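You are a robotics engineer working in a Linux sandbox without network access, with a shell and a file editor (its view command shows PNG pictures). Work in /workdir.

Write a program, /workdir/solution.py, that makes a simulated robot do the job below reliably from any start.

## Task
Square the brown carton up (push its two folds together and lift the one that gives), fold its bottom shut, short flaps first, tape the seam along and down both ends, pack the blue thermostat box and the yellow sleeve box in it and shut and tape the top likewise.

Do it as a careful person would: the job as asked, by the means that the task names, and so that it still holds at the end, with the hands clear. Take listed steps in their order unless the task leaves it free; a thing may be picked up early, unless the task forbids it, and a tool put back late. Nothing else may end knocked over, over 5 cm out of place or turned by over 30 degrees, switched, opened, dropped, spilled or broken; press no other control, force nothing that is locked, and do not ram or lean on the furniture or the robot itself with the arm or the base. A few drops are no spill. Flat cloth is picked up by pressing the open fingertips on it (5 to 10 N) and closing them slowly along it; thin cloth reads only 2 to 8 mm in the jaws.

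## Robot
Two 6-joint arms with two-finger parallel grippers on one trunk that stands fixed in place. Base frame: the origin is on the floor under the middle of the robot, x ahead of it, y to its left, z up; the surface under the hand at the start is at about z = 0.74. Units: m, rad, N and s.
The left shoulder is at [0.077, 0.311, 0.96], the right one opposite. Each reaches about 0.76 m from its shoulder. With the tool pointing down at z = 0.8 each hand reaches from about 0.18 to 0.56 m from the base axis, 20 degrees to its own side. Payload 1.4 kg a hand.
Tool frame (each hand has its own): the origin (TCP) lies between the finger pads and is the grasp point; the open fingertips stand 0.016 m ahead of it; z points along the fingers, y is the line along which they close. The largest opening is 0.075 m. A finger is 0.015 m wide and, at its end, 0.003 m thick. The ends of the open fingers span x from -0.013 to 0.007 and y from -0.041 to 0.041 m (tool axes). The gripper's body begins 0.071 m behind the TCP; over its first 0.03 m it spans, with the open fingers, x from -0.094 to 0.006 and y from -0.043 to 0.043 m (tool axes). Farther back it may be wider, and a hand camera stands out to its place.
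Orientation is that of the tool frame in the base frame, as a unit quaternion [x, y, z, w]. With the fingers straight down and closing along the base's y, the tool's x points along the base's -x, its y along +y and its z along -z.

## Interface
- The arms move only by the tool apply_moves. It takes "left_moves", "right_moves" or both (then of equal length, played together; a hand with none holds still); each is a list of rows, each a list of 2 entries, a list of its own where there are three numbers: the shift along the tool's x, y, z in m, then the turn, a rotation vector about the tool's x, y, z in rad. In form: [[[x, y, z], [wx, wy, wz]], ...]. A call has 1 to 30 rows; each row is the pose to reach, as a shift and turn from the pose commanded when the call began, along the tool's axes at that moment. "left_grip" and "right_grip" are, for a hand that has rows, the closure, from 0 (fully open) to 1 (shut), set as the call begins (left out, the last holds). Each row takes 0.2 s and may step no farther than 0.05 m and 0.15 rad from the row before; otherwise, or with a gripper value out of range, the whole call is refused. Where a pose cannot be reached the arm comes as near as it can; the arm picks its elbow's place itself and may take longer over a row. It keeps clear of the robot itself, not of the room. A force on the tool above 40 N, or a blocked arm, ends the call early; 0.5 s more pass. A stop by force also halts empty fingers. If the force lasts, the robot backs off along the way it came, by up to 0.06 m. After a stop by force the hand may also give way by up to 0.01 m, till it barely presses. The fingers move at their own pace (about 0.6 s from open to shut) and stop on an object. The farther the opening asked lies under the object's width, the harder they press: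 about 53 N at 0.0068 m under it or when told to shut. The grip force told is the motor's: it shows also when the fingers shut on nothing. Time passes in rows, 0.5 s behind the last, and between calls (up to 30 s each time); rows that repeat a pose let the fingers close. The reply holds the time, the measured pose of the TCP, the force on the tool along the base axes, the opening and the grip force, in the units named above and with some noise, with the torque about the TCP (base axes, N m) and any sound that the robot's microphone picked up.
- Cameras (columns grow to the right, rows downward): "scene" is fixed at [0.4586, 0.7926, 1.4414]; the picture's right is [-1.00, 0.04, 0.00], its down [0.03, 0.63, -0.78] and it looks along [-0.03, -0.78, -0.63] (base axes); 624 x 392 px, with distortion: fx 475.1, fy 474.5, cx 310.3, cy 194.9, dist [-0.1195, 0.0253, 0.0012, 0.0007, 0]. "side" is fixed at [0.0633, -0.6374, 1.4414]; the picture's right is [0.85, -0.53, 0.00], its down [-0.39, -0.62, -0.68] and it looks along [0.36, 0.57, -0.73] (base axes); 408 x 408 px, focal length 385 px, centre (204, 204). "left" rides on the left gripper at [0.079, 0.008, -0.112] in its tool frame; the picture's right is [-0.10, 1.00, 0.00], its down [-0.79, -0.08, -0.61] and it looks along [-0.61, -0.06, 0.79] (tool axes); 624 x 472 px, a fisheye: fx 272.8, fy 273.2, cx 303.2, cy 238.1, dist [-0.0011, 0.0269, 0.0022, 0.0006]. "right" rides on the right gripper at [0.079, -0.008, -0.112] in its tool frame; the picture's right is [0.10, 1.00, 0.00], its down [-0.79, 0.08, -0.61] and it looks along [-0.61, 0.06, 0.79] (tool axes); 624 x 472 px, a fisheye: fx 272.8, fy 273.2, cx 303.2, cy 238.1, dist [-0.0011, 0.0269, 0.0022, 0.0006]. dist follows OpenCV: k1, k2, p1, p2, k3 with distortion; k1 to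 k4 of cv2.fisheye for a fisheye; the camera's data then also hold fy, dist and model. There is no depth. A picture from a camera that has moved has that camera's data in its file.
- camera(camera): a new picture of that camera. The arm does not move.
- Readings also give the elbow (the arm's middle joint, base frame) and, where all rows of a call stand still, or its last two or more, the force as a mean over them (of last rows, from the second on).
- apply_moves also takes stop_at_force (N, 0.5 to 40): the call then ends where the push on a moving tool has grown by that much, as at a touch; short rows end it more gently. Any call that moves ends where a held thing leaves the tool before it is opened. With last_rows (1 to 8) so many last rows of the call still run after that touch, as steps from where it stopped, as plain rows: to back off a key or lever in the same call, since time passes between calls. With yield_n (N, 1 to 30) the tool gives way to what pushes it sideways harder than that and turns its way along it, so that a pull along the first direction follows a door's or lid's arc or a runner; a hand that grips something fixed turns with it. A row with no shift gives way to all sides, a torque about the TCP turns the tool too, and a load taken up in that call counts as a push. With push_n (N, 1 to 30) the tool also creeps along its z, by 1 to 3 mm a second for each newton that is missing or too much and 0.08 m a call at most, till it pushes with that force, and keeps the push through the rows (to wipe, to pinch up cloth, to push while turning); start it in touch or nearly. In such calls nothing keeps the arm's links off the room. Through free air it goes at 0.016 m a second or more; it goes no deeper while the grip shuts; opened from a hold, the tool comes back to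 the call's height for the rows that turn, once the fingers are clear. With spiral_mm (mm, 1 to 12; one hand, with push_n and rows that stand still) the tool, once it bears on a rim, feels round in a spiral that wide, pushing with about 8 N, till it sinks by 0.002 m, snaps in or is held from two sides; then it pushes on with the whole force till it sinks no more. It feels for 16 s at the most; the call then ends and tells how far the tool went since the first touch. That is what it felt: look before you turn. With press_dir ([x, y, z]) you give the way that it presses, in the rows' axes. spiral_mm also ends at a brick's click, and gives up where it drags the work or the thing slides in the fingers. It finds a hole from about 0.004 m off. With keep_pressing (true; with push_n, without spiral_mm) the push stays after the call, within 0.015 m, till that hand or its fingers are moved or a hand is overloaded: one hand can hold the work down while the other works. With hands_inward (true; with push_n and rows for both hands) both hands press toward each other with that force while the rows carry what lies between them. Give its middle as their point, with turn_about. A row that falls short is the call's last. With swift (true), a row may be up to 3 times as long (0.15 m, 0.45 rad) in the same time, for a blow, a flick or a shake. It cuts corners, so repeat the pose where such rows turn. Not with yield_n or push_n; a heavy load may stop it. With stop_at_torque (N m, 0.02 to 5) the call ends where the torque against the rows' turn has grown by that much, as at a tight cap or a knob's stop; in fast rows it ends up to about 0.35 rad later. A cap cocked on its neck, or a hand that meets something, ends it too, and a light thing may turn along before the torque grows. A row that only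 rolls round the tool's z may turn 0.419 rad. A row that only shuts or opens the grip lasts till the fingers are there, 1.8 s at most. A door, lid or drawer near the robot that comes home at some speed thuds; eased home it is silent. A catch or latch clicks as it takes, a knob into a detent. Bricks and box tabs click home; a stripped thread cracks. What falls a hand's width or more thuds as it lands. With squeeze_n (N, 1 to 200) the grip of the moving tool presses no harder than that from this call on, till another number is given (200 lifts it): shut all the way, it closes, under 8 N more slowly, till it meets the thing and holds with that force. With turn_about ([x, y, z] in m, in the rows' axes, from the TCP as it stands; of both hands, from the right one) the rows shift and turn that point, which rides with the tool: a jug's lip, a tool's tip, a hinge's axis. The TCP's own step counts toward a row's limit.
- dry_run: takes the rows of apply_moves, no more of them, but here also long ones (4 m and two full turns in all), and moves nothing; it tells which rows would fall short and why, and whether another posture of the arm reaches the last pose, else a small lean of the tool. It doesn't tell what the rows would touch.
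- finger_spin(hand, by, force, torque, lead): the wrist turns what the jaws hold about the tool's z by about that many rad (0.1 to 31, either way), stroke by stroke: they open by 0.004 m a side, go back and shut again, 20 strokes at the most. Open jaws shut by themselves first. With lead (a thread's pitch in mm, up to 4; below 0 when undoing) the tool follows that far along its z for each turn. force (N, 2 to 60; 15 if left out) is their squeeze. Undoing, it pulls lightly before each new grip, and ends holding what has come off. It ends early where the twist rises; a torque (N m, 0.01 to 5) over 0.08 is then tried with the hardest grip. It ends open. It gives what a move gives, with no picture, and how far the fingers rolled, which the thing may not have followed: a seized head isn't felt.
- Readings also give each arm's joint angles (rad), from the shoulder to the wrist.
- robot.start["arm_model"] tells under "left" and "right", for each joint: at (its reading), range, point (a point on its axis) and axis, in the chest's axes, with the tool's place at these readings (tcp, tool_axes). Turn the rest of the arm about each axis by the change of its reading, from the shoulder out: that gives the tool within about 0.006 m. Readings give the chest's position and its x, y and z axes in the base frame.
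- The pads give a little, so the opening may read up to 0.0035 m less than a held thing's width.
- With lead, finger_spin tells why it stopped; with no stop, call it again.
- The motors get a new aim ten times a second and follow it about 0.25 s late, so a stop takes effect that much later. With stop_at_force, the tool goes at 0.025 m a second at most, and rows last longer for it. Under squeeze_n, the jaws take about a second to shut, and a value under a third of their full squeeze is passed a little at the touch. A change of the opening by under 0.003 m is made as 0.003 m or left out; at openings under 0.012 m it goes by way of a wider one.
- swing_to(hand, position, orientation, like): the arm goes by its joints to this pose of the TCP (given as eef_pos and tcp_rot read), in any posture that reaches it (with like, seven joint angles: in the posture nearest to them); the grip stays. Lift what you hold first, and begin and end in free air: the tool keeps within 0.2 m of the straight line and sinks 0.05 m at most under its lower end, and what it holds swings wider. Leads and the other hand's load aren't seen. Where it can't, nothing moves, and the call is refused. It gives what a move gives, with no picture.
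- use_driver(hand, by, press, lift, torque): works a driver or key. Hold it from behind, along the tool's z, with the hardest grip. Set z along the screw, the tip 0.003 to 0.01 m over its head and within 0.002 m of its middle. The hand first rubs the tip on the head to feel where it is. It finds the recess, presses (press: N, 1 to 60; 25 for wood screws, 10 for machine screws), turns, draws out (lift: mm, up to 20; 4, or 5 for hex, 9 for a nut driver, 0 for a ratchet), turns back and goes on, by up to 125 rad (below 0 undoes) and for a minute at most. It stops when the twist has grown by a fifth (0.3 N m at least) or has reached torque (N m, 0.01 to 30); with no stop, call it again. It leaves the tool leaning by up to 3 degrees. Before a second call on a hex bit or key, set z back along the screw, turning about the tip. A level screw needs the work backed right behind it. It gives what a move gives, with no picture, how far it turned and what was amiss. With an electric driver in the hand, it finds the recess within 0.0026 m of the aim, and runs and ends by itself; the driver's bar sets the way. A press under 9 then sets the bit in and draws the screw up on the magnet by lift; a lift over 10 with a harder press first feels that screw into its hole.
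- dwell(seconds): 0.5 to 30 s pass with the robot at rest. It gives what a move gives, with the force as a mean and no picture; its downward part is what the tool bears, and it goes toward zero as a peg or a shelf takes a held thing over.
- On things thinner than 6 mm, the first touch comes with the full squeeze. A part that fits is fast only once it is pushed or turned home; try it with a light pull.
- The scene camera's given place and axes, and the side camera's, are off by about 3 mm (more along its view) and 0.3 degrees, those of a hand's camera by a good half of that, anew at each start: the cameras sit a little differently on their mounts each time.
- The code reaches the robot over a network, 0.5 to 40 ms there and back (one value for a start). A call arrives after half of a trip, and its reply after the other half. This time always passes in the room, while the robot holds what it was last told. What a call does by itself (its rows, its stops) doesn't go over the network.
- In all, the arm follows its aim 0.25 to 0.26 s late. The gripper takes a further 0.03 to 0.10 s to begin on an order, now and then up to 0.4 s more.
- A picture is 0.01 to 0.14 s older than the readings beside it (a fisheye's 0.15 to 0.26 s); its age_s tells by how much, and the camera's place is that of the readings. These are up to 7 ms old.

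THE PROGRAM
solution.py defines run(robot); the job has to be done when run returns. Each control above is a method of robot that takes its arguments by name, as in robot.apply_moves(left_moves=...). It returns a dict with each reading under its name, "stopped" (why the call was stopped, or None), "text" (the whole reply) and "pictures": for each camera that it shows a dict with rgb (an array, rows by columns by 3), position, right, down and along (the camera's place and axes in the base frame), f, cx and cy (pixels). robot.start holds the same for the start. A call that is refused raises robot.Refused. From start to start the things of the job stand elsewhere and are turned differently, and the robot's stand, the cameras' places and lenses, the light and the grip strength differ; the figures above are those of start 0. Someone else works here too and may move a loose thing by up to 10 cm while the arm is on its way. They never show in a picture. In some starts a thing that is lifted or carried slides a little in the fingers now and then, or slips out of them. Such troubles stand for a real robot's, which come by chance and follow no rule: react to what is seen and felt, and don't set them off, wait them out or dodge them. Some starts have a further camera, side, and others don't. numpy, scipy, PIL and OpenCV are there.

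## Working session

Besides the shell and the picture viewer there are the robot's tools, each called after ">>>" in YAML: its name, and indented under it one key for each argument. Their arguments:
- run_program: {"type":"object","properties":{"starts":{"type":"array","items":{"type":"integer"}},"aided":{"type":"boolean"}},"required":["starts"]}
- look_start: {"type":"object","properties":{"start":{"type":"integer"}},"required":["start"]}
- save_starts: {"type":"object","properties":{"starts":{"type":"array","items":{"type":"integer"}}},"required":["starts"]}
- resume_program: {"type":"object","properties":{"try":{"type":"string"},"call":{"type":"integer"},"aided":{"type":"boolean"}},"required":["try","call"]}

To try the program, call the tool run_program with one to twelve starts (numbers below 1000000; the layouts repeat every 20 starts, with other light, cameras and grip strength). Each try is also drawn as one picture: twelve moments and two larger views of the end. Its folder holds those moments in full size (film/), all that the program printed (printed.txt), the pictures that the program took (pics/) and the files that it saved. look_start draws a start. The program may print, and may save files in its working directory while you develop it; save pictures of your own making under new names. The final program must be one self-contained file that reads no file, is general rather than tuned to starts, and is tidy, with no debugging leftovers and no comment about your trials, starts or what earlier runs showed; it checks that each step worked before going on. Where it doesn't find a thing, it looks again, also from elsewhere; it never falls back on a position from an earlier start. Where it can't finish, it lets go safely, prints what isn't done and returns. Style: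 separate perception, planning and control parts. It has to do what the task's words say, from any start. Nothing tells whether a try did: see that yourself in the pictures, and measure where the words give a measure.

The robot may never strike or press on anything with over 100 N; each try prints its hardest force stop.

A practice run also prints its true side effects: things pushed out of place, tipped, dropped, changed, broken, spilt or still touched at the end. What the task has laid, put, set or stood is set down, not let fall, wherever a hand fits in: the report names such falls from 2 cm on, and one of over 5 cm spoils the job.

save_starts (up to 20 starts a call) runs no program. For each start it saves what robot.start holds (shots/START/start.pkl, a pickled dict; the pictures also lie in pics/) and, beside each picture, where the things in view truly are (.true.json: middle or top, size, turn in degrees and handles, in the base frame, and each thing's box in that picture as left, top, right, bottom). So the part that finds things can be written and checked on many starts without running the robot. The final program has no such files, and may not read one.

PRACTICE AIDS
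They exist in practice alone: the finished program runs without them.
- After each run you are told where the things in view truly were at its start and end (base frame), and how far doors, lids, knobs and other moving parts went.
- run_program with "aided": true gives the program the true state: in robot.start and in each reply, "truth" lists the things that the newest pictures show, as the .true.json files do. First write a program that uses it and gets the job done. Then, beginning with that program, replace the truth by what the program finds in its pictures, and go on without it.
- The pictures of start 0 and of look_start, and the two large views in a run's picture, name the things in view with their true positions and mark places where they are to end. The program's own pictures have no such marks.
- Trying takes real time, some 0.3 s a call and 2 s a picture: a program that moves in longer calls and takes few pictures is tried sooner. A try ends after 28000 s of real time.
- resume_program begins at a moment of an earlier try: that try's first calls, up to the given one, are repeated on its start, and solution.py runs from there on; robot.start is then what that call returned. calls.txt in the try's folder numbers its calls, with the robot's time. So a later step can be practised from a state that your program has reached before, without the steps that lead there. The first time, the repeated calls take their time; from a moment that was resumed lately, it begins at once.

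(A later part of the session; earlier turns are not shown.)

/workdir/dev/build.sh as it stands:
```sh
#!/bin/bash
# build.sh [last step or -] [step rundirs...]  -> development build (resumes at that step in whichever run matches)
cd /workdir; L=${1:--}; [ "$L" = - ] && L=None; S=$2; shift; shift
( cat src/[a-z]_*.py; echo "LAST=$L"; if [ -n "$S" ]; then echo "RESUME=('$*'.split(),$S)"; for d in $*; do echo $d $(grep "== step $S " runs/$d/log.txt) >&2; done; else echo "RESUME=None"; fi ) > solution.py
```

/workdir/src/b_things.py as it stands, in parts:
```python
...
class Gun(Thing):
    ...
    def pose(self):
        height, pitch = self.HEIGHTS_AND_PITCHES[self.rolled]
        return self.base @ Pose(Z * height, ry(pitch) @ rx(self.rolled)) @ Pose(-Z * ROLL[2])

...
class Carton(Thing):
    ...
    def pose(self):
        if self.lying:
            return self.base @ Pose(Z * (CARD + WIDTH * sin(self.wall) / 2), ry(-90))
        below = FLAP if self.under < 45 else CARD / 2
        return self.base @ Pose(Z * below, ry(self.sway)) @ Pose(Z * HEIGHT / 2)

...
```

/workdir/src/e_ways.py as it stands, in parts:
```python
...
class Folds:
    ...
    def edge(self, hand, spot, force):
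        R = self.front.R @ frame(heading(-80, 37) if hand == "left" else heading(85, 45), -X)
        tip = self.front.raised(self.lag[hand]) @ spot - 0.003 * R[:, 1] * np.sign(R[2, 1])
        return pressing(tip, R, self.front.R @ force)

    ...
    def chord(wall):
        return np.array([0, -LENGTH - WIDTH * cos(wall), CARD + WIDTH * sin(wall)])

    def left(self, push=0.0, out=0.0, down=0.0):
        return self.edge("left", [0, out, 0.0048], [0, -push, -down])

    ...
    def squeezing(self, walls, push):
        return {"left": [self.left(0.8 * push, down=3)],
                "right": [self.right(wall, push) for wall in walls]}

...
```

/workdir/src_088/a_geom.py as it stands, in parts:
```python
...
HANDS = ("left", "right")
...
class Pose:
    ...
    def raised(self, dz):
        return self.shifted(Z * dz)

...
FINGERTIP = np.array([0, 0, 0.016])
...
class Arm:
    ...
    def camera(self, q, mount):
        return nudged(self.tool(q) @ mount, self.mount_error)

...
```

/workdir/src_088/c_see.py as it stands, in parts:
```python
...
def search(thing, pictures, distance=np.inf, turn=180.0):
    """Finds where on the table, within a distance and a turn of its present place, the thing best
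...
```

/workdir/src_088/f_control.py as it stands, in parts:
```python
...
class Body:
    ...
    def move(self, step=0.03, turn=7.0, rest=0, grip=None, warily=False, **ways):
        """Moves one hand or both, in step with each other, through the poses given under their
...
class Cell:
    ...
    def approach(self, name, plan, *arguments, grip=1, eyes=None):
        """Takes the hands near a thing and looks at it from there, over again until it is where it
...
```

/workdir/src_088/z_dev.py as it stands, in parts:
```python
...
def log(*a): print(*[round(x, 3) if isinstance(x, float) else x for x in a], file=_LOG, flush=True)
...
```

```bash
cd /workdir; sed -n 131,213p src/e_ways.py
```

```text
def flat_place(cell):
    """Where the flat carton is opened: well away from the robot, with room at its right fold."""
    rooms = cell.rooms(*cell.things)
    places = [drawn_back(cell, FLAT.but(x=0.42, y=-0.145, yaw=yaw)) for yaw in (-15, -8, 0)]
    return choose(sorted(places, key=lambda carton: 0.001 * carton.yaw - carton.x),
                  lambda carton: ease(rooms, {"right": [Folds(carton).right(0, out=0.025)]}),
                  "open the carton", 0, -1)


def sliding_way(carton, goal, hand, azimuth, dip, x):
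    R = frame(heading(azimuth, dip), -X)
    spots = [carton.base.toward(goal.base, share) @ [x, 0.13 * SIDE[hand], 0.009]
             for share in np.linspace(0, 1, 5)]
    drag = 2.5 * unit(spots[-1] - spots[0])
    return ([tip_at(spots[0] + 0.05 * Z, R), tip_at(spots[0], R), pressing(spots[0], R, -7 * Z)]
            + [pressing(spot, R, drag - 7 * Z) for spot in spots[1:]]
            + [tip_at(spots[-1], R), tip_at(spots[-1] + 0.06 * Z, R)])


def plan_sliding(cell, carton, goal):
    rooms, what = cell.rooms("carton"), "slide the carton"
    styles = [*product((-60, -80), (60, 50, 40), (0, -0.03, 0.03, 0.07)),
              *product((-100, -115), (70,), (0, -0.03, 0.03))]
    left = choose((sliding_way(carton, goal, "left", *style) for style in styles),
                  lambda way: ease(rooms, {"left": way[1:]}), what, 0.025)
    right = choose((sliding_way(carton, goal, "right", *style)
                    for style in product((30, 90, 140), (75, 60), (0, 0.03, 0.06))),
                   lambda way: ease(rooms, {"left": left[1:], "right": way[1:]}), what, 0.022)
    return from_first({"left": left, "right": right})


class Folds:
    """The poses in which the edges of the fingertips bear right on the lying carton's two folds.
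    Only there does a squeeze open it. 'lag' is how much higher each hand feels the table."""

    def __init__(self, carton):
        self.front = carton.base @ Pose(Y * (WIDTH * cos(carton.wall) + LENGTH) / 2)
        self.lag = dict.fromkeys(HANDS, 0.0)

    def edge(self, hand, spot, force):
        R = self.front.R @ frame(heading(-80, 37) if hand == "left" else heading(85, 45), -X)
        tip = self.front.raised(self.lag[hand]) @ spot - 0.003 * R[:, 1] * np.sign(R[2, 1])
        return pressing(tip, R, self.front.R @ force)

    @staticmethod
    def chord(wall):
        return np.array([0, -LENGTH - WIDTH * cos(wall), CARD + WIDTH * sin(wall)])

    def left(self, push=0.0, out=0.0, down=0.0):
        return self.edge("left", [0, out, 0.0048], [0, -push, -down])

    def right(self, wall, push=0.0, out=0.0):
        chord = self.chord(wall)
        return self.edge("right", chord - out * Y, -push * unit(chord))

    def squeezing(self, walls, push):
        return {"left": [self.left(0.8 * push, down=3)],
                "right": [self.right(wall, push) for wall in walls]}

    def astride(self, wall, push=0.0, out=0.0):
        """The right hand's half-open jaws astride the raised fold, with a tip on either wall."""
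        dip, opening = max(45, wall / 2), OPEN * (1 - AJAR)
        R, depth = self.front.R @ frame(heading(85, dip), -X), opening * cos(dip)
        inward = depth / np.tan(max(wall, dip) * DEG) + opening * sin(dip) / 2
        tips = self.front @ (self.chord(wall) + [0, inward - out, (CARD - depth) / 2])
        return pressing(tips, R, push * R[:, 2])

    def outside(self, wall, pose):
        """How far a pose of the right hand is outside the fold of a carton that is open so far."""
        return (pose.p - self.right(wall).p) @ self.front.R @ unit(self.chord(wall))


def plan_opening(_cell, carton):
    folds = Folds(carton)
    return {"left": folds.left(out=0.025).raised(0.04),
            "right": folds.right(carton.wall, out=0.025).raised(0.035)}, folds


def plan_creasing_walls(_cell, carton):
    folds = Folds(carton)
    return {"left": folds.left(out=0.025).raised(0.02),
```

```bash
cd /workdir && for r in runs/0{6,7,8}*; do [ -f $r/log.txt ] && n=$(grep -c " half " $r/log.txt) && [ $n -gt 0 ] && echo -n "${r#runs/}:$n "; done | sed 's/_start/-/g'
```

```text
065-12:1 065-4:1 066-0:1 066-12:1 066-7:1 070-1:1 070-2:1 070-3:1 070-5:1 072-2:1 074-2:1 075-1:1 075-3:1 075-6:1 075-8:1 078-10:4 078-11:1 078-4:1 078-9:1 079-0:1 079-2:2 079-4:1 079-5:1 081-12:1 081-16:1 081-17:1 081-7:1 086-13:1 086-14:1 086-15:1 086-18:2 086-19:1 086-2:2 086-8:1 088-1102:1 088-1107:1 088-1108:1 088-1110:1 088-1111:1 088-1112:1 088-1116:1 088-1117:1 089-1107:1 089-1120:1 089-1121:1 089-1122:5 089-1123:1 089-1125:1 089-1126:1 089-1129:5 
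```

```bash
cd /workdir && cat src/z_dev.py | cut -c1-260 | head -90; python3 - <<'E'
import glob,re
for r in sorted(glob.glob('/workdir/runs/0[789]*/log.txt')):
    L=open(r).read().split('\n')
    for i,l in enumerate(L):
        if l.startswith('lag {'):
            z=lambda l,h: float(re.search(h+r' \[\s*\S+\s+\S+\s+([\d.]+)\s*\]',l)[1])*1000
            lag=[round(float(x)*1000,1) for x in re.findall(r': (?:np.float64\()?(-?[\d.e-]+)',l)]
            j=next((k for k in range(i,min(i+16,len(L))) if ' half ' in L[k]),None)
            if j is None: continue
            n=sum(x.lstrip().startswith('[') for x in L[i:j])-3
            try: print(r.split('/')[3][:13].replace('_start','-'),lag,'L',round(z(L[i+2],' l')-z(L[i-1],' l')),'R',round(z(L[i+1],' r')-z(L[i-1],' r')),round(z(L[i+2],' r')-z(L[i-1],' r')),'n',n,'wall',L[j].split(']')[2].split()[1],end=' | ')
            except Exception as e: pass
E
```

```text
# ---- development harness
import pickle as _pk, time as _time, traceback as _tb, os as _os
np.set_printoptions(precision=3, suppress=True, linewidth=170, legacy='1.25')
_LOG = open('log.txt', 'w'); _JL = open('joints.txt', 'w'); _D = dict(k=0, truth={}, fresh=set(), t0=_time.time(), nfit=0, clock=0)
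def log(*a): print(*[round(x, 3) if isinstance(x, float) else x for x in a], file=_LOG, flush=True)
class _Robot:
    def __init__(s, r): s._r = r; s.Refused = r.Refused; s.start = r.start; _note(r.start)
    def __getattr__(s, name):
        def call(**a):
            _D['k'] += 1; r = getattr(s._r, name)(**a)
            if name != 'camera': _D['fresh'] = set(); _D['clock'] = r.get('clock', 0)
            else: r['pictures'][a['camera']]['call'] = _D['k']
            _note(r); return r
        return call
def _note(r):
    for t in r.get('truth') or []:
        n = t['name'].replace('brown carton ', ''); _D['truth'][n] = t; _D['fresh'].add(n)
def log_move(body, rows, r):
    o = f" [{_D['k']}] t={r.get('clock', 0):.0f}"
    for h in rows:
        a, m = body.aims[h], body.readings[h]
        if h + '_moment' in r and 'mock' not in _os.getcwd(): print(_D['k'], int(h == 'right'), int(bool(body.carried[h])), *IDEAL[h].joints(a), *body.q[h], *r[h + '_wrist_force'], *r[h + '_moment'], file=_JL, flush=True)
        o += f" {h[0]} {body.pose(h).p} e{np.round((m.p - a.p) * 1e3)} {a.apart(m)[1]:.1f}d F{np.round(r[h + '_wrist_force'])} w{body.opening[h]:.3f}"
    log(o)
    extra = [l for l in r['text'].split('\n') if l and not l.startswith(('clock', 'left_', 'right_', 'chest', 'left joints', 'right joints', 'stops so far'))]
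    if extra: log('   TEXT', str(extra)[:200])
def _true(thing):
    T, F = _D['truth'], _D['fresh']
    if thing.name != 'carton':
        n = 'red tape gun' if thing.name == 'tape gun' else thing.name
        if n not in F: return ''
        t = T[n]; c = thing.base @ (Z * t['size'][2] / 2); o = f"err {np.round((c - t['centre']) * 1e3)} yaw {wrap(thing.base.yaw - t['yaw'], 180):.1f} tilt {t['tilt']}"
        if 'handles' in t: o += f" handle {np.round((thing.base @ [-.0933, -.017, .029] - t['handles'][0]) * 1e3)}"
        return o
    W = {k: w.p for k, (_, w) in thing.walls().items()}; o = ''
    for n in ('brown carton', 'back wall', 'left wall', 'right wall'):
        if n in F:
            c = np.array(T[n]['centre']); k = min(W, key=lambda k: np.linalg.norm(W[k] - c)); o += f" {k[0]}{np.round((W[k] - c) * 1e3).astype(int)}"
    return o + ' | ' + ' '.join('%s=%.0f' % (''.join(w[0] for w in k.split()), T[k]['now']) for k in sorted(F) if 'now' in T[k] and (abs(T[k]['now']) > 4 and k not in ('back wall', 'right wall')))
def tell(tag='', cam='scene'):
    if 'mock' in _os.getcwd(): return
    _D['robot'].camera(camera=cam); T, F = _D['truth'], _D['fresh']; c = T.get('brown carton', {}) if 'brown carton' in F else {}
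    log(f"T [{_D['k']}] {tag}", c.get('centre'), c.get('yaw'), c.get('tilt'), ' '.join('%s=%.0f' % (''.join(w[0] for w in k.split()), T[k]['now']) for k in sorted(F) if 'now' in T[k] and (abs(T[k]['now']) > 2.5 and k not in ('back wall',))))
def tell_gun(carton, stage):
    if 'mock' in _os.getcwd(): return
    tell(stage); T = _D['truth']; t = T['red tape gun']
    if 'red tape gun' not in _D['fresh']: return
    c = np.array(t['centre']); d = c - t['handles'][0]; Q = Q0 = carton.rim.R @ rx(-stage[2]) @ NOSE_DOWN
    for _ in range(3): Q = from_rotvec(np.cross(unit(Q @ [.0933, .017, 0]), unit(d))) @ Q
    w = [np.array(T[k]['centre']) for k in ('left wall', 'right wall')]; m = carton.rim.inv() @ np.mean(w, axis=0)
    log('   roller', np.round((carton.rim.inv() @ (c + Q @ [.1415, -.05, 0])) * 1e3), 'tilt', np.round(carton.rim.R.T @ to_rotvec(Q @ Q0.T) / DEG, 1), 'carton', np.round((m + Z * HEIGHT / 2) * 1e3))
def log_fit(fit):
    t = fit.thing; _D['nfit'] += 1
    log(f"# [{_D['k']}] fit{_D['nfit']} {t.name[:6]} q={fit.quality:.2f}", ' '.join(f"{p.name[:2]}{m}/{s}" for p, m, s in zip(fit.pictures, fit.match, fit.seen)),
        ' '.join(f"{k}={getattr(t, k):.3f}" if k in 'xyz' else f"{k}={getattr(t, k):.0f}" for k in fit.names), f"sd{max(fit.errors.get('x', 0), fit.errors.get('y', 0)) * 1e3:.1f}", _true(t))
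    pics = [dict(name=p.name, data={k: v for k, v in p.data.items() if k != 'rgb'}, camera=p.camera, doubt=p.doubt, spheres=p.spheres, screens=p.screens, usable=np.packbits(p.usable > .5)) for p in fit.pictures]
    _dump(dict(thing=t, guess=fit.guess, doubts=dict(zip(fit.names, fit.scale)), pics=pics, cameras=fit.cameras, truth={k: _D['truth'][k] for k in _D['fresh']}), 'fit%d.pkl' % _D['nfit'])
class _P(_pk.Pickler):
    def persistent_id(s, o):
        if isinstance(o, _Robot): return 'robot'
        if isinstance(o, type) and globals().get(o.__name__) is o and o.__module__ == Pose.__module__: return o.__name__
        if o is IDEAL['left']: return 'left'
        if o is IDEAL['right']: return 'right'
class _U(_pk.Unpickler):
    def persistent_load(s, n): return _D.get('robot') if n == 'robot' else IDEAL[n] if n in IDEAL else globals()[n]
def _dump(o, f):
    with open(f, 'wb') as h: _P(h).dump(o)
STEPS = sum(JOB.values(), [])
def run(robot):
    robot = _D['robot'] = _Robot(robot); first = 0
    if RESUME:
        r = robot._r.dwell(seconds=0.5); q = np.delete(r['left_joint angles'] + r['right_joint angles'], [2, 9]); first = RESUME[1]
        cell, _D['k'], _D['truth'] = min((_U(open('/workdir/runs/%s/step%d.pkl' % (d, first), 'rb')).load() for d in RESUME[0]),
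                                         key=lambda c: np.abs(np.r_[c[0].body.q['left'], c[0].body.q['right']] - q).sum()); _D['k'] += 1
        cell.__dict__ = {**Cell(_pk.load(open('/workdir/shots/0/start.pkl', 'rb')) and type('R', (), dict(start=_pk.load(open('/workdir/shots/0/start.pkl', 'rb'))))).__dict__, **cell.__dict__}
    else: cell = Cell(robot)
    for i, step in enumerate(STEPS + [None]):
        if i < first: continue
        _dump((cell, _D['k'], _D['truth']), 'step%d.pkl' % i)
        log(f"== step {i} {getattr(step, '__name__', 'end')} at call {_D['k']} t={_D['clock']:.0f} real={_time.time() - _D['t0']:.0f}")
        if step is None or i == LAST: break
        try: do_step(cell, step) if 'do_step' in globals() else step(cell)
        except Exception as e:
            log('!!', repr(e), '' if isinstance(e, Trouble) else _tb.format_exc()); print('failed in', step.__name__, repr(e)[:100]); break
    if 'mock' not in _os.getcwd():
        for c in ('scene', 'left', 'right'): robot.camera(camera=c)
070-1 [-2.9, -1.6] L -1 R 2 7 n 0 wall 0 | 070-2 [-4.6, 1.2] L 0 R 5 5 n 1 wall 0 | 070-3 [-2.3, -1.8] L -1 R 4 5 n 0 wall 0 | 070-5 [-6.6, -0.9] L -1 R 4 8 n 0 wall 0 | 072-2 [-4.2, 1.6] L -1 R 124 124 n 1 wall 0 | 074-2 [-4.5, 1.1] L -1 R 5 5 n 2 wall 0 | 075-1 [-3.3, -1.5] L -1 R 3 7 n 0 wall 0 | 075-3 [-3.1, -1.8] L 0 R 3 5 n 0 wall 0 | 075-6 [-4.2, -0.7] L -1 R 3 6 n 0 wall 0 | 075-8 [-3.2, -0.3] L -1 R 3 7 n 0 wall 0 | 078-10 [-5.2, 10.1] L -1 R 6 11 n 0 wall 0 | 078-10 [-4.7, 9.2] L -1 R 5 11 n 0 wall 0 | 078-10 [-4.9, 9.1] L -1 R 4 12 n 0 wall 0 | 078-10 [-5.3, -1.2] L -1 R 3 6 n 0 wall 0 | 078-11 [-3.4, -2.8] L -2 R 3 7 n 0 wall 0 | 079-0 [-3.6, -0.3] L -1 R 4 6 n 0 wall 0 | 079-2 [-4.6, 1.2] L -1 R 5 5 n 1 wall 11 | 079-2 [-3.6, 1.3] L -2 R 5 5 n 1 wall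 0 | 079-4 [-1.3, -1.6] L 0 R 4 5 n 0 wall 0 | 079-5 [-6.0, -0.9] L -1 R 3 6 n 0 wall 0 | 081-12 [-5.0, -0.4] L 0 R 4 7 n 0 wall 0 | 081-16 [-4.8, 0.0] L -1 R 4 7 n 0 wall 0 | 081-17 [-1.2, 0.7] L -1 R 4 4 n 3 wall 0 | 081-7 [-2.4, -1.4] L -1 R 4 4 n 1 wall 0 | 086-13 [-2.9, -1.5] L 0 R 3 5 n 0 wall 1 | 086-14 [-4.2, -0.4] L -1 R 4 6 n 0 wall 1 | 086-15 [-1.3, 0.5] L -1 R 5 4 n 0 wall 1 | 086-18 [-4.9, -2.6] L 1 R 2 4 n 1 wall 1 | 086-18 [-1.6, -1.9] L -2 R 8 8 n 0 wall 0 | 086-19 [-2.4, -0.3] L -1 R 5 5 n 0 wall 1 | 086-2 [-3.4, 1.4] L -3 R 4 5 n 1 wall 12 | 086-2 [-3.2, 1.6] L -3 R 5 7 n 0 wall 0 | 086-8 [-3.6, -0.4] L 0 R 4 6 n 0 wall 1 | 088-1102 [-2.8, -0.1] L -3 R 6 6 n 0 wall 1 | 088-1107 [-3.0, 0.9] L 0 R 4 7 n 0 wall 1 | 088-1108 [-1.0, 0.8] L -2 R 6 7 n 0 wall 0 | 088-1110 [-4.4, -2.5] L -2 R 2 7 n 0 wall 0 | 088-1111 [-1.0, -2.2] L -2 R 3 4 n 0 wall 0 | 088-1112 [-4.7, -0.5] L 0 R 4 7 n 0 wall 0 | 088-1116 [-2.9, -0.5] L -2 R 3 5 n 0 wall 1 | 088-1117 [-1.3, 0.5] L -1 R 4 4 n 0 wall 0 | 089-1107 [-3.0, 1.1] L -1 R 2 6 n 0 wall 1 | 089-1120 [-4.2, -1.6] L -1 R 4 6 n 0 wall 0 | 089-1121 [-2.4, -1.3] L -2 R 3 3 n 1 wall 1 | 089-1122 [-2.9, -0.4] L -2 R 4 5 n 0 wall 11 | 089-1122 [-1.8, -0.1] L -3 R 4 4 n 0 wall 11 | 089-1122 [-2.0, -0.5] L -3 R 3 5 n 0 wall 12 | 089-1122 [-2.7, -0.4] L -2 R 5 5 n 1 wall 11 | 089-1122 [-2.3, 0.1] L -3 R 5 7 n 0 wall 0 | 089-1123 [-2.8, -0.9] L -1 R 4 6 n 0 wall 0 | 089-1125 [-5.4, -1.7] L -2 R 3 6 n 0 wall 0 | 089-1126 [-4.5, -0.8] L -1 R 4 6 n 0 wall 0 | 089-1129 [-3.5, 0.4] L -2 R 4 2 n 5 wall 9 | 089-1129 [-3.3, 0.7] L -1 R 4 3 n 3 wall 10 | 089-1129 [-3.5, 0.6] L -2 R 3 2 n 5 wall 0 | 089-1129 [-3.9, 0.3] L -1 R 2 2 n 0 wall 12 | 089-1129 [-2.6, 1.3] L -1 R 5 6 n 0 wall 0 | 
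```

```bash
cd /workdir && cp src/x_exp.py dev/inject.py && cat > src/x_exp.py <<'E'

def square_up(cell):
    body = cell.body
    carton, folds = cell.approach("carton", plan_opening)
    wall = carton.wall
    for dl, dr in [(0, r) for r in (-1.5, 0, 1.5, 3, 4.5, 6)] + [(l, r) for l in (2, 4) for r in (0, 2, 4)]:
        carton, folds = cell.approach("carton", plan_opening)
        touches = {"left": folds.left(out=0.018, down=2),
               "right": folds.edge("right", folds.chord(wall) * Y + [0, -0.018, 0.0042], -2 * Z)}
        body.move(step=0.012, rest=3, **{hand: [p, p.raised(-0.005)] for hand, p in touches.items()})
        z0 = {h: (body.pose(h) @ FINGERTIP)[2] for h in HANDS}
        dz = lambda: [round(((body.pose(h) @ FINGERTIP)[2] - z0[h]) * 1e3, 1) for h in HANDS]
        folds.lag = {hand: body.pose(hand).p[2] - pose.p[2] for hand, pose in touches.items()}
        folds.lag['left'] += dl / 1e3; folds.lag['right'] += dr / 1e3
        body.move(step=0.005, rest=2, left=[folds.left(0, 0.01, 1), folds.left(0, 0.002, 2)],
              right=[folds.right(wall, out=0.018), folds.right(wall, out=0.008)])
        a = dz()
        body.move(step=0.005, rest=2, **folds.squeezing([wall], 6))
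        b = dz(); out = []
        for push in (6, 9, 13):
            body.move(step=0.008, rest=3, **folds.squeezing([13], push))
            _D['robot'].camera(camera='scene'); out.append((_D['truth']['left wall']['now'], dz()[0]))
            if out[-1][0] > 8: break
        log('@@', dl, dr, a, b, out)
        body.move(step=0.01, **folds.squeezing([2], 1))
        body.move(rest=2, left=[folds.left(out=0.025).raised(0.02)],
              right=[folds.right(2, out=0.03), folds.right(2, out=0.04).raised(0.02)])
E
dev/build.sh 6 5 089_start1122 089_start1129 089_start1121 089_start1126; grep "== step 5" runs/089_start112{2,9,1,6}/log.txt; grep -n "^HANDS\|^FINGERTIP\|^AJAR" src/*.py
```

```text
runs/089_start1122/log.txt:== step 5 square_up at call 126 t=217 real=216
runs/089_start1129/log.txt:== step 5 square_up at call 96 t=155 real=155
runs/089_start1121/log.txt:== step 5 square_up at call 95 t=157 real=154
runs/089_start1126/log.txt:== step 5 square_up at call 83 t=139 real=142
src/a_geom.py:24:HANDS = ("left", "right")
src/a_geom.py:152:FINGERTIP = np.array([0, 0, 0.016])089_start1122 == step 5 square_up at call 126 t=217 real=216
089_start1129 == step 5 square_up at call 96 t=155 real=155
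089_start1121 == step 5 square_up at call 95 t=157 real=154
089_start1126 == step 5 square_up at call 83 t=139 real=142
```

>>> resume_program:
  try: "089_start1122"
  call: 126
  aided: true

```text
start 1122: the program ran to its end; ended at 438 s after 202 calls; force stops 0; side effects: none; picture: runs/090_start1122/film.png
truly, at the start (base frame, m): brown carton middle [0.476, -0.274, 0.742], turned -94.0 degrees; blue thermostat box middle [0.399, -0.067, 0.76], turned 34.0 degrees; brown carton inside top [0.432, -0.271, 0.818], turned -94.0 degrees; yellow sleeve box middle [0.58, 0.017, 0.76], turned 80.0 degrees; brown carton left bottom flap middle [0.393, -0.239, 0.748], turned to 0.0 degrees (shut 90.0, open 0.0); brown carton front bottom flap middle [0.387, -0.268, 0.742], turned to 0.0 degrees (shut 90.0, open 0.0); brown carton back bottom flap middle [0.378, -0.418, 0.751], turned to 0.0 degrees (shut 90.0, open 0.0); brown carton left wall middle [0.478, -0.244, 0.748], turned to 2.0 degrees (shut 90.0, open 0.0); brown carton right bottom flap middle [0.38, -0.448, 0.744], turned to -0.0 degrees (shut 90.0, open 0.0); brown carton back wall middle [0.466, -0.424, 0.751], turned to 178.0 degrees (shut 90.0, open 0.0); brown carton right wall middle [0.465, -0.454, 0.744], turned to 2.0 degrees (shut 90.0, open 0.0); brown carton left top flap middle [0.563, -0.249, 0.748], turned to 0.0 degrees (shut 90.0, open 0.0); brown carton front top flap middle [0.565, -0.28, 0.742], turned to 0.0 degrees (shut 90.0, open 0.0); brown carton back top flap middle [0.555, -0.429, 0.751], turned to 0.0 degrees (shut 90.0, open 0.0); brown carton right top flap middle [0.549, -0.459, 0.744], turned to -0.0 degrees (shut 90.0, open 0.0)
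truly, at the end (base frame, m): brown carton middle [0.459, -0.067, 0.742], turned -97.0 degrees; blue thermostat box middle [0.336, 0.204, 0.76], turned 0.0 degrees; brown carton inside top [0.415, -0.062, 0.818], turned -97.0 degrees; yellow sleeve box middle [0.498, 0.205, 0.76], turned 0.0 degrees; brown carton left wall middle [0.463, -0.038, 0.748], turned to 2.0 degrees (shut 90.0, open 0.0); brown carton right wall middle [0.438, -0.246, 0.744], turned to 2.0 degrees (shut 90.0, open 0.0); brown carton left bottom flap middle [0.378, -0.028, 0.748], turned to -0.1 degrees (shut 90.0, open 0.0); brown carton left top flap middle [0.547, -0.047, 0.748], turned to 0.1 degrees (shut 90.0, open 0.0); brown carton right bottom flap middle [0.354, -0.236, 0.745], turned to 0.3 degrees (shut 90.0, open 0.0); brown carton right top flap middle [0.523, -0.256, 0.744], turned to -0.0 degrees (shut 90.0, open 0.0); brown carton back wall middle [0.442, -0.216, 0.751], turned to 178.0 degrees (shut 90.0, open 0.0); brown carton front bottom flap middle [0.371, -0.057, 0.742], turned to 0.5 degrees (shut 90.0, open 0.0); brown carton back bottom flap middle [0.354, -0.206, 0.751], turned to 0.0 degrees (shut 90.0, open 0.0); brown carton back top flap middle [0.53, -0.227, 0.751], turned to 0.0 degrees (shut 90.0, open 0.0); red tape gun middle [0.491, -0.677, 0.769], turned 15.0 degrees; leaflet middle [0.756, -0.336, 0.873], turned -101.0 degrees
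truly, parts that move: brown carton left bottom flap turns from 90 (shut) to 0 (open) degrees: 0 at the start, -0.1 to 0 on the way, -0.1 at the end; brown carton front bottom flap turns from 90 (shut) to 0 (open) degrees: 0 at the start, 0 to 0.9 on the way, 0.5 at the end; brown carton back bottom flap turns from 90 (shut) to 0 (open) degrees: 0 at the start, 0 to 0 on the way, 0 at the end; brown carton left wall turns from 90 (shut) to 0 (open) degrees: 2 at the start, 2 to 11.5 on the way, 2 at the end; brown carton right bottom flap turns from 90 (shut) to 0 (open) degrees: -0 at the start, -0 to 0.4 on the way, 0.3 at the end; brown carton back wall turns from 90 (shut) to 0 (open) degrees: 178 at the start, 168.5 to 178 on the way, 178 at the end; brown carton right wall turns from 90 (shut) to 0 (open) degrees: 2 at the start, 2 to 11.5 on the way, 2 at the end; brown carton left top flap turns from 90 (shut) to 0 (open) degrees: 0 at the start, 0 to 0.1 on the way, 0.1 at the end
```

>>> resume_program:
  try: "089_start1129"
  call: 96
  aided: true

```text
start 1129: the program ran to its end; ended at 380 s after 204 calls; force stops 0; side effects: blue thermostat box was let fall 2 cm into its place; picture: runs/091_start1129/film.png
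truly, at the start (base frame, m): blue thermostat box middle [0.429, 0.009, 0.76], turned -180.0 degrees; brown carton inside top [0.4, -0.155, 0.818], turned -90.0 degrees; yellow sleeve box middle [0.477, 0.167, 0.76], turned 83.0 degrees; brown carton left bottom flap middle [0.36, -0.125, 0.748], turned to 0.0 degrees (shut 90.0, open 0.0); brown carton front bottom flap middle [0.356, -0.155, 0.742], turned to 0.0 degrees (shut 90.0, open 0.0); brown carton left wall middle [0.445, -0.125, 0.748], turned to 2.0 degrees (shut 90.0, open 0.0); brown carton back bottom flap middle [0.356, -0.305, 0.751], turned to 0.0 degrees (shut 90.0, open 0.0); brown carton back wall middle [0.445, -0.305, 0.751], turned to 178.0 degrees (shut 90.0, open 0.0); brown carton right bottom flap middle [0.36, -0.335, 0.744], turned to -0.0 degrees (shut 90.0, open 0.0); brown carton left top flap middle [0.53, -0.125, 0.748], turned to 0.0 degrees (shut 90.0, open 0.0); brown carton front top flap middle [0.534, -0.155, 0.742], turned to 0.0 degrees (shut 90.0, open 0.0); brown carton right wall middle [0.445, -0.335, 0.744], turned to 2.0 degrees (shut 90.0, open 0.0); brown carton back top flap middle [0.534, -0.305, 0.751], turned to 0.0 degrees (shut 90.0, open 0.0); brown carton right top flap middle [0.53, -0.335, 0.744], turned to -0.0 degrees (shut 90.0, open 0.0)
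truly, at the end (base frame, m): brown carton middle [0.455, -0.107, 0.742], turned -106.0 degrees; blue thermostat box middle [0.332, 0.182, 0.76], turned 178.0 degrees; brown carton inside top [0.412, -0.095, 0.818], turned -106.0 degrees; yellow sleeve box middle [0.495, 0.203, 0.76], turned -180.0 degrees; brown carton left wall middle [0.464, -0.078, 0.748], turned to 2.0 degrees (shut 90.0, open 0.0); brown carton right wall middle [0.404, -0.28, 0.744], turned to 2.0 degrees (shut 90.0, open 0.0); brown carton left bottom flap middle [0.382, -0.054, 0.748], turned to -0.2 degrees (shut 90.0, open 0.0); brown carton left top flap middle [0.545, -0.102, 0.748], turned to 0.0 degrees (shut 90.0, open 0.0); brown carton right bottom flap middle [0.323, -0.256, 0.745], turned to 0.5 degrees (shut 90.0, open 0.0); brown carton right top flap middle [0.486, -0.304, 0.744], turned to 0.2 degrees (shut 90.0, open 0.0); brown carton back wall middle [0.413, -0.251, 0.751], turned to 178.0 degrees (shut 90.0, open 0.0); brown carton front bottom flap middle [0.37, -0.082, 0.742], turned to 0.6 degrees (shut 90.0, open 0.0); brown carton back bottom flap middle [0.328, -0.226, 0.751], turned to -0.1 degrees (shut 90.0, open 0.0); brown carton back top flap middle [0.498, -0.276, 0.751], turned to 0.0 degrees (shut 90.0, open 0.0); red tape gun middle [0.484, -0.591, 0.769], turned 10.0 degrees; leaflet middle [0.819, -0.25, 0.873], turned -90.0 degrees
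truly, parts that move: brown carton left bottom flap turns from 90 (shut) to 0 (open) degrees: 0 at the start, -0.2 to 0 on the way, -0.2 at the end; brown carton front bottom flap turns from 90 (shut) to 0 (open) degrees: 0 at the start, 0 to 1 on the way, 0.6 at the end; brown carton left wall turns from 90 (shut) to 0 (open) degrees: 2 at the start, 2 to 12 on the way, 2 at the end; brown carton back bottom flap turns from 90 (shut) to 0 (open) degrees: 0 at the start, -0.1 to 0 on the way, -0.1 at the end; brown carton back wall turns from 90 (shut) to 0 (open) degrees: 178 at the start, 168 to 178 on the way, 178 at the end; brown carton right bottom flap turns from 90 (shut) to 0 (open) degrees: -0 at the start, -0 to 0.6 on the way, 0.5 at the end; brown carton left top flap turns from 90 (shut) to 0 (open) degrees: 0 at the start, 0 to 0 on the way, 0 at the end; brown carton front top flap turns from 90 (shut) to 0 (open) degrees: 0 at the start, 0 to 0.4 on the way, 0.4 at the end
```

```bash
cd /workdir && for r in runs/09[01]*; do echo $r; grep '@@\|!!' $r/log.txt; done
```

```text
runs/090_start1122
@@ 0 -1.5 [-2.7, 2.0] [-2.8, 3.3] [(2.0, -2.8), (2.0, -2.8), (2.0, -2.4)]
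@@ 0 0 [-2.5, 3.0] [-2.4, 4.8] [(2.0, -2.4), (2.0, -2.1), (2.0, -2.1)]
@@ 0 1.5 [-3.3, 4.9] [-3.6, 6.3] [(2.0, -3.6), (2.0, -3.5), (11.4, -3.1)]
@@ 0 3 [-3.0, 6.6] [-2.2, 8.4] [(2.5, -2.2), (11.3, -1.9)]
@@ 0 4.5 [-4.4, 7.6] [-2.5, 9.0] [(2.0, -2.5), (6.6, -2.9), (11.5, -2.3)]
@@ 0 6 [-2.7, 8.4] [-2.5, 17.2] [(2.0, -2.4), (2.0, 1.2), (2.0, 6.8)]
@@ 2 0 [-2.4, 3.2] [-0.5, 4.9] [(2.0, -0.4), (2.0, -0.9), (2.0, -0.4)]
@@ 2 2 [-2.1, 4.0] [-1.2, 7.9] [(2.0, -1.2), (9.8, -0.6)]
@@ 2 4 [-2.1, 5.7] [-1.6, 9.5] [(2.0, -1.6), (7.0, -1.4), (11.1, -0.5)]
@@ 4 0 [1.0, 3.4] [-1.0, 6.8] [(2.0, -1.5), (7.6, -0.3), (10.7, -1.1)]
@@ 4 2 [0.1, 4.0] [-0.4, 7.7] [(2.0, -1.2), (6.9, -0.7), (11.2, -1.3)]
@@ 4 4 [-0.9, 6.5] [-0.6, 9.2] [(2.0, -0.8), (4.5, -0.5), (11.3, -0.0)]
runs/091_start1129
@@ 0 -1.5 [-2.9, 1.5] [-3.1, 1.5] [(2.0, -3.0), (2.0, -2.7), (2.0, -2.7)]
@@ 0 0 [-1.5, 4.0] [-1.8, 3.6] [(2.0, -1.8), (2.0, -1.4), (2.0, -0.6)]
@@ 0 1.5 [-1.6, 5.7] [-1.8, 4.3] [(2.0, -1.8), (2.0, -1.4), (2.0, -1.8)]
@@ 0 3 [-1.8, 5.8] [-2.2, 5.5] [(2.0, -2.2), (2.0, -1.9), (9.4, -1.1)]
@@ 0 4.5 [-1.9, 6.5] [-1.9, 8.0] [(2.0, -1.9), (2.0, -1.2), (10.5, -0.6)]
@@ 0 6 [-2.9, 8.2] [-3.4, 8.5] [(2.0, -3.4), (6.1, -2.7), (10.9, -2.1)]
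@@ 2 0 [-0.6, 2.5] [-0.1, 1.6] [(2.0, -0.1), (2.0, -0.3), (2.0, -0.3)]
@@ 2 2 [-2.1, 4.7] [-2.6, 5.7] [(2.0, -2.6), (2.0, -1.3), (10.6, -1.8)]
@@ 2 4 [-1.3, 7.4] [-1.2, 7.3] [(2.0, -1.2), (2.0, -1.1), (10.6, -0.5)]
@@ 4 0 [-0.3, 3.0] [-0.2, 3.3] [(2.0, -0.2), (2.0, -0.1), (2.0, 1.1)]
@@ 4 2 [-0.7, 4.9] [-0.6, 5.1] [(2.0, -0.7), (2.0, -0.1), (2.0, -0.2)]
@@ 4 4 [-1.5, 7.2] [-1.8, 7.5] [(3.9, -1.8), (12.0, -1.1)]
```

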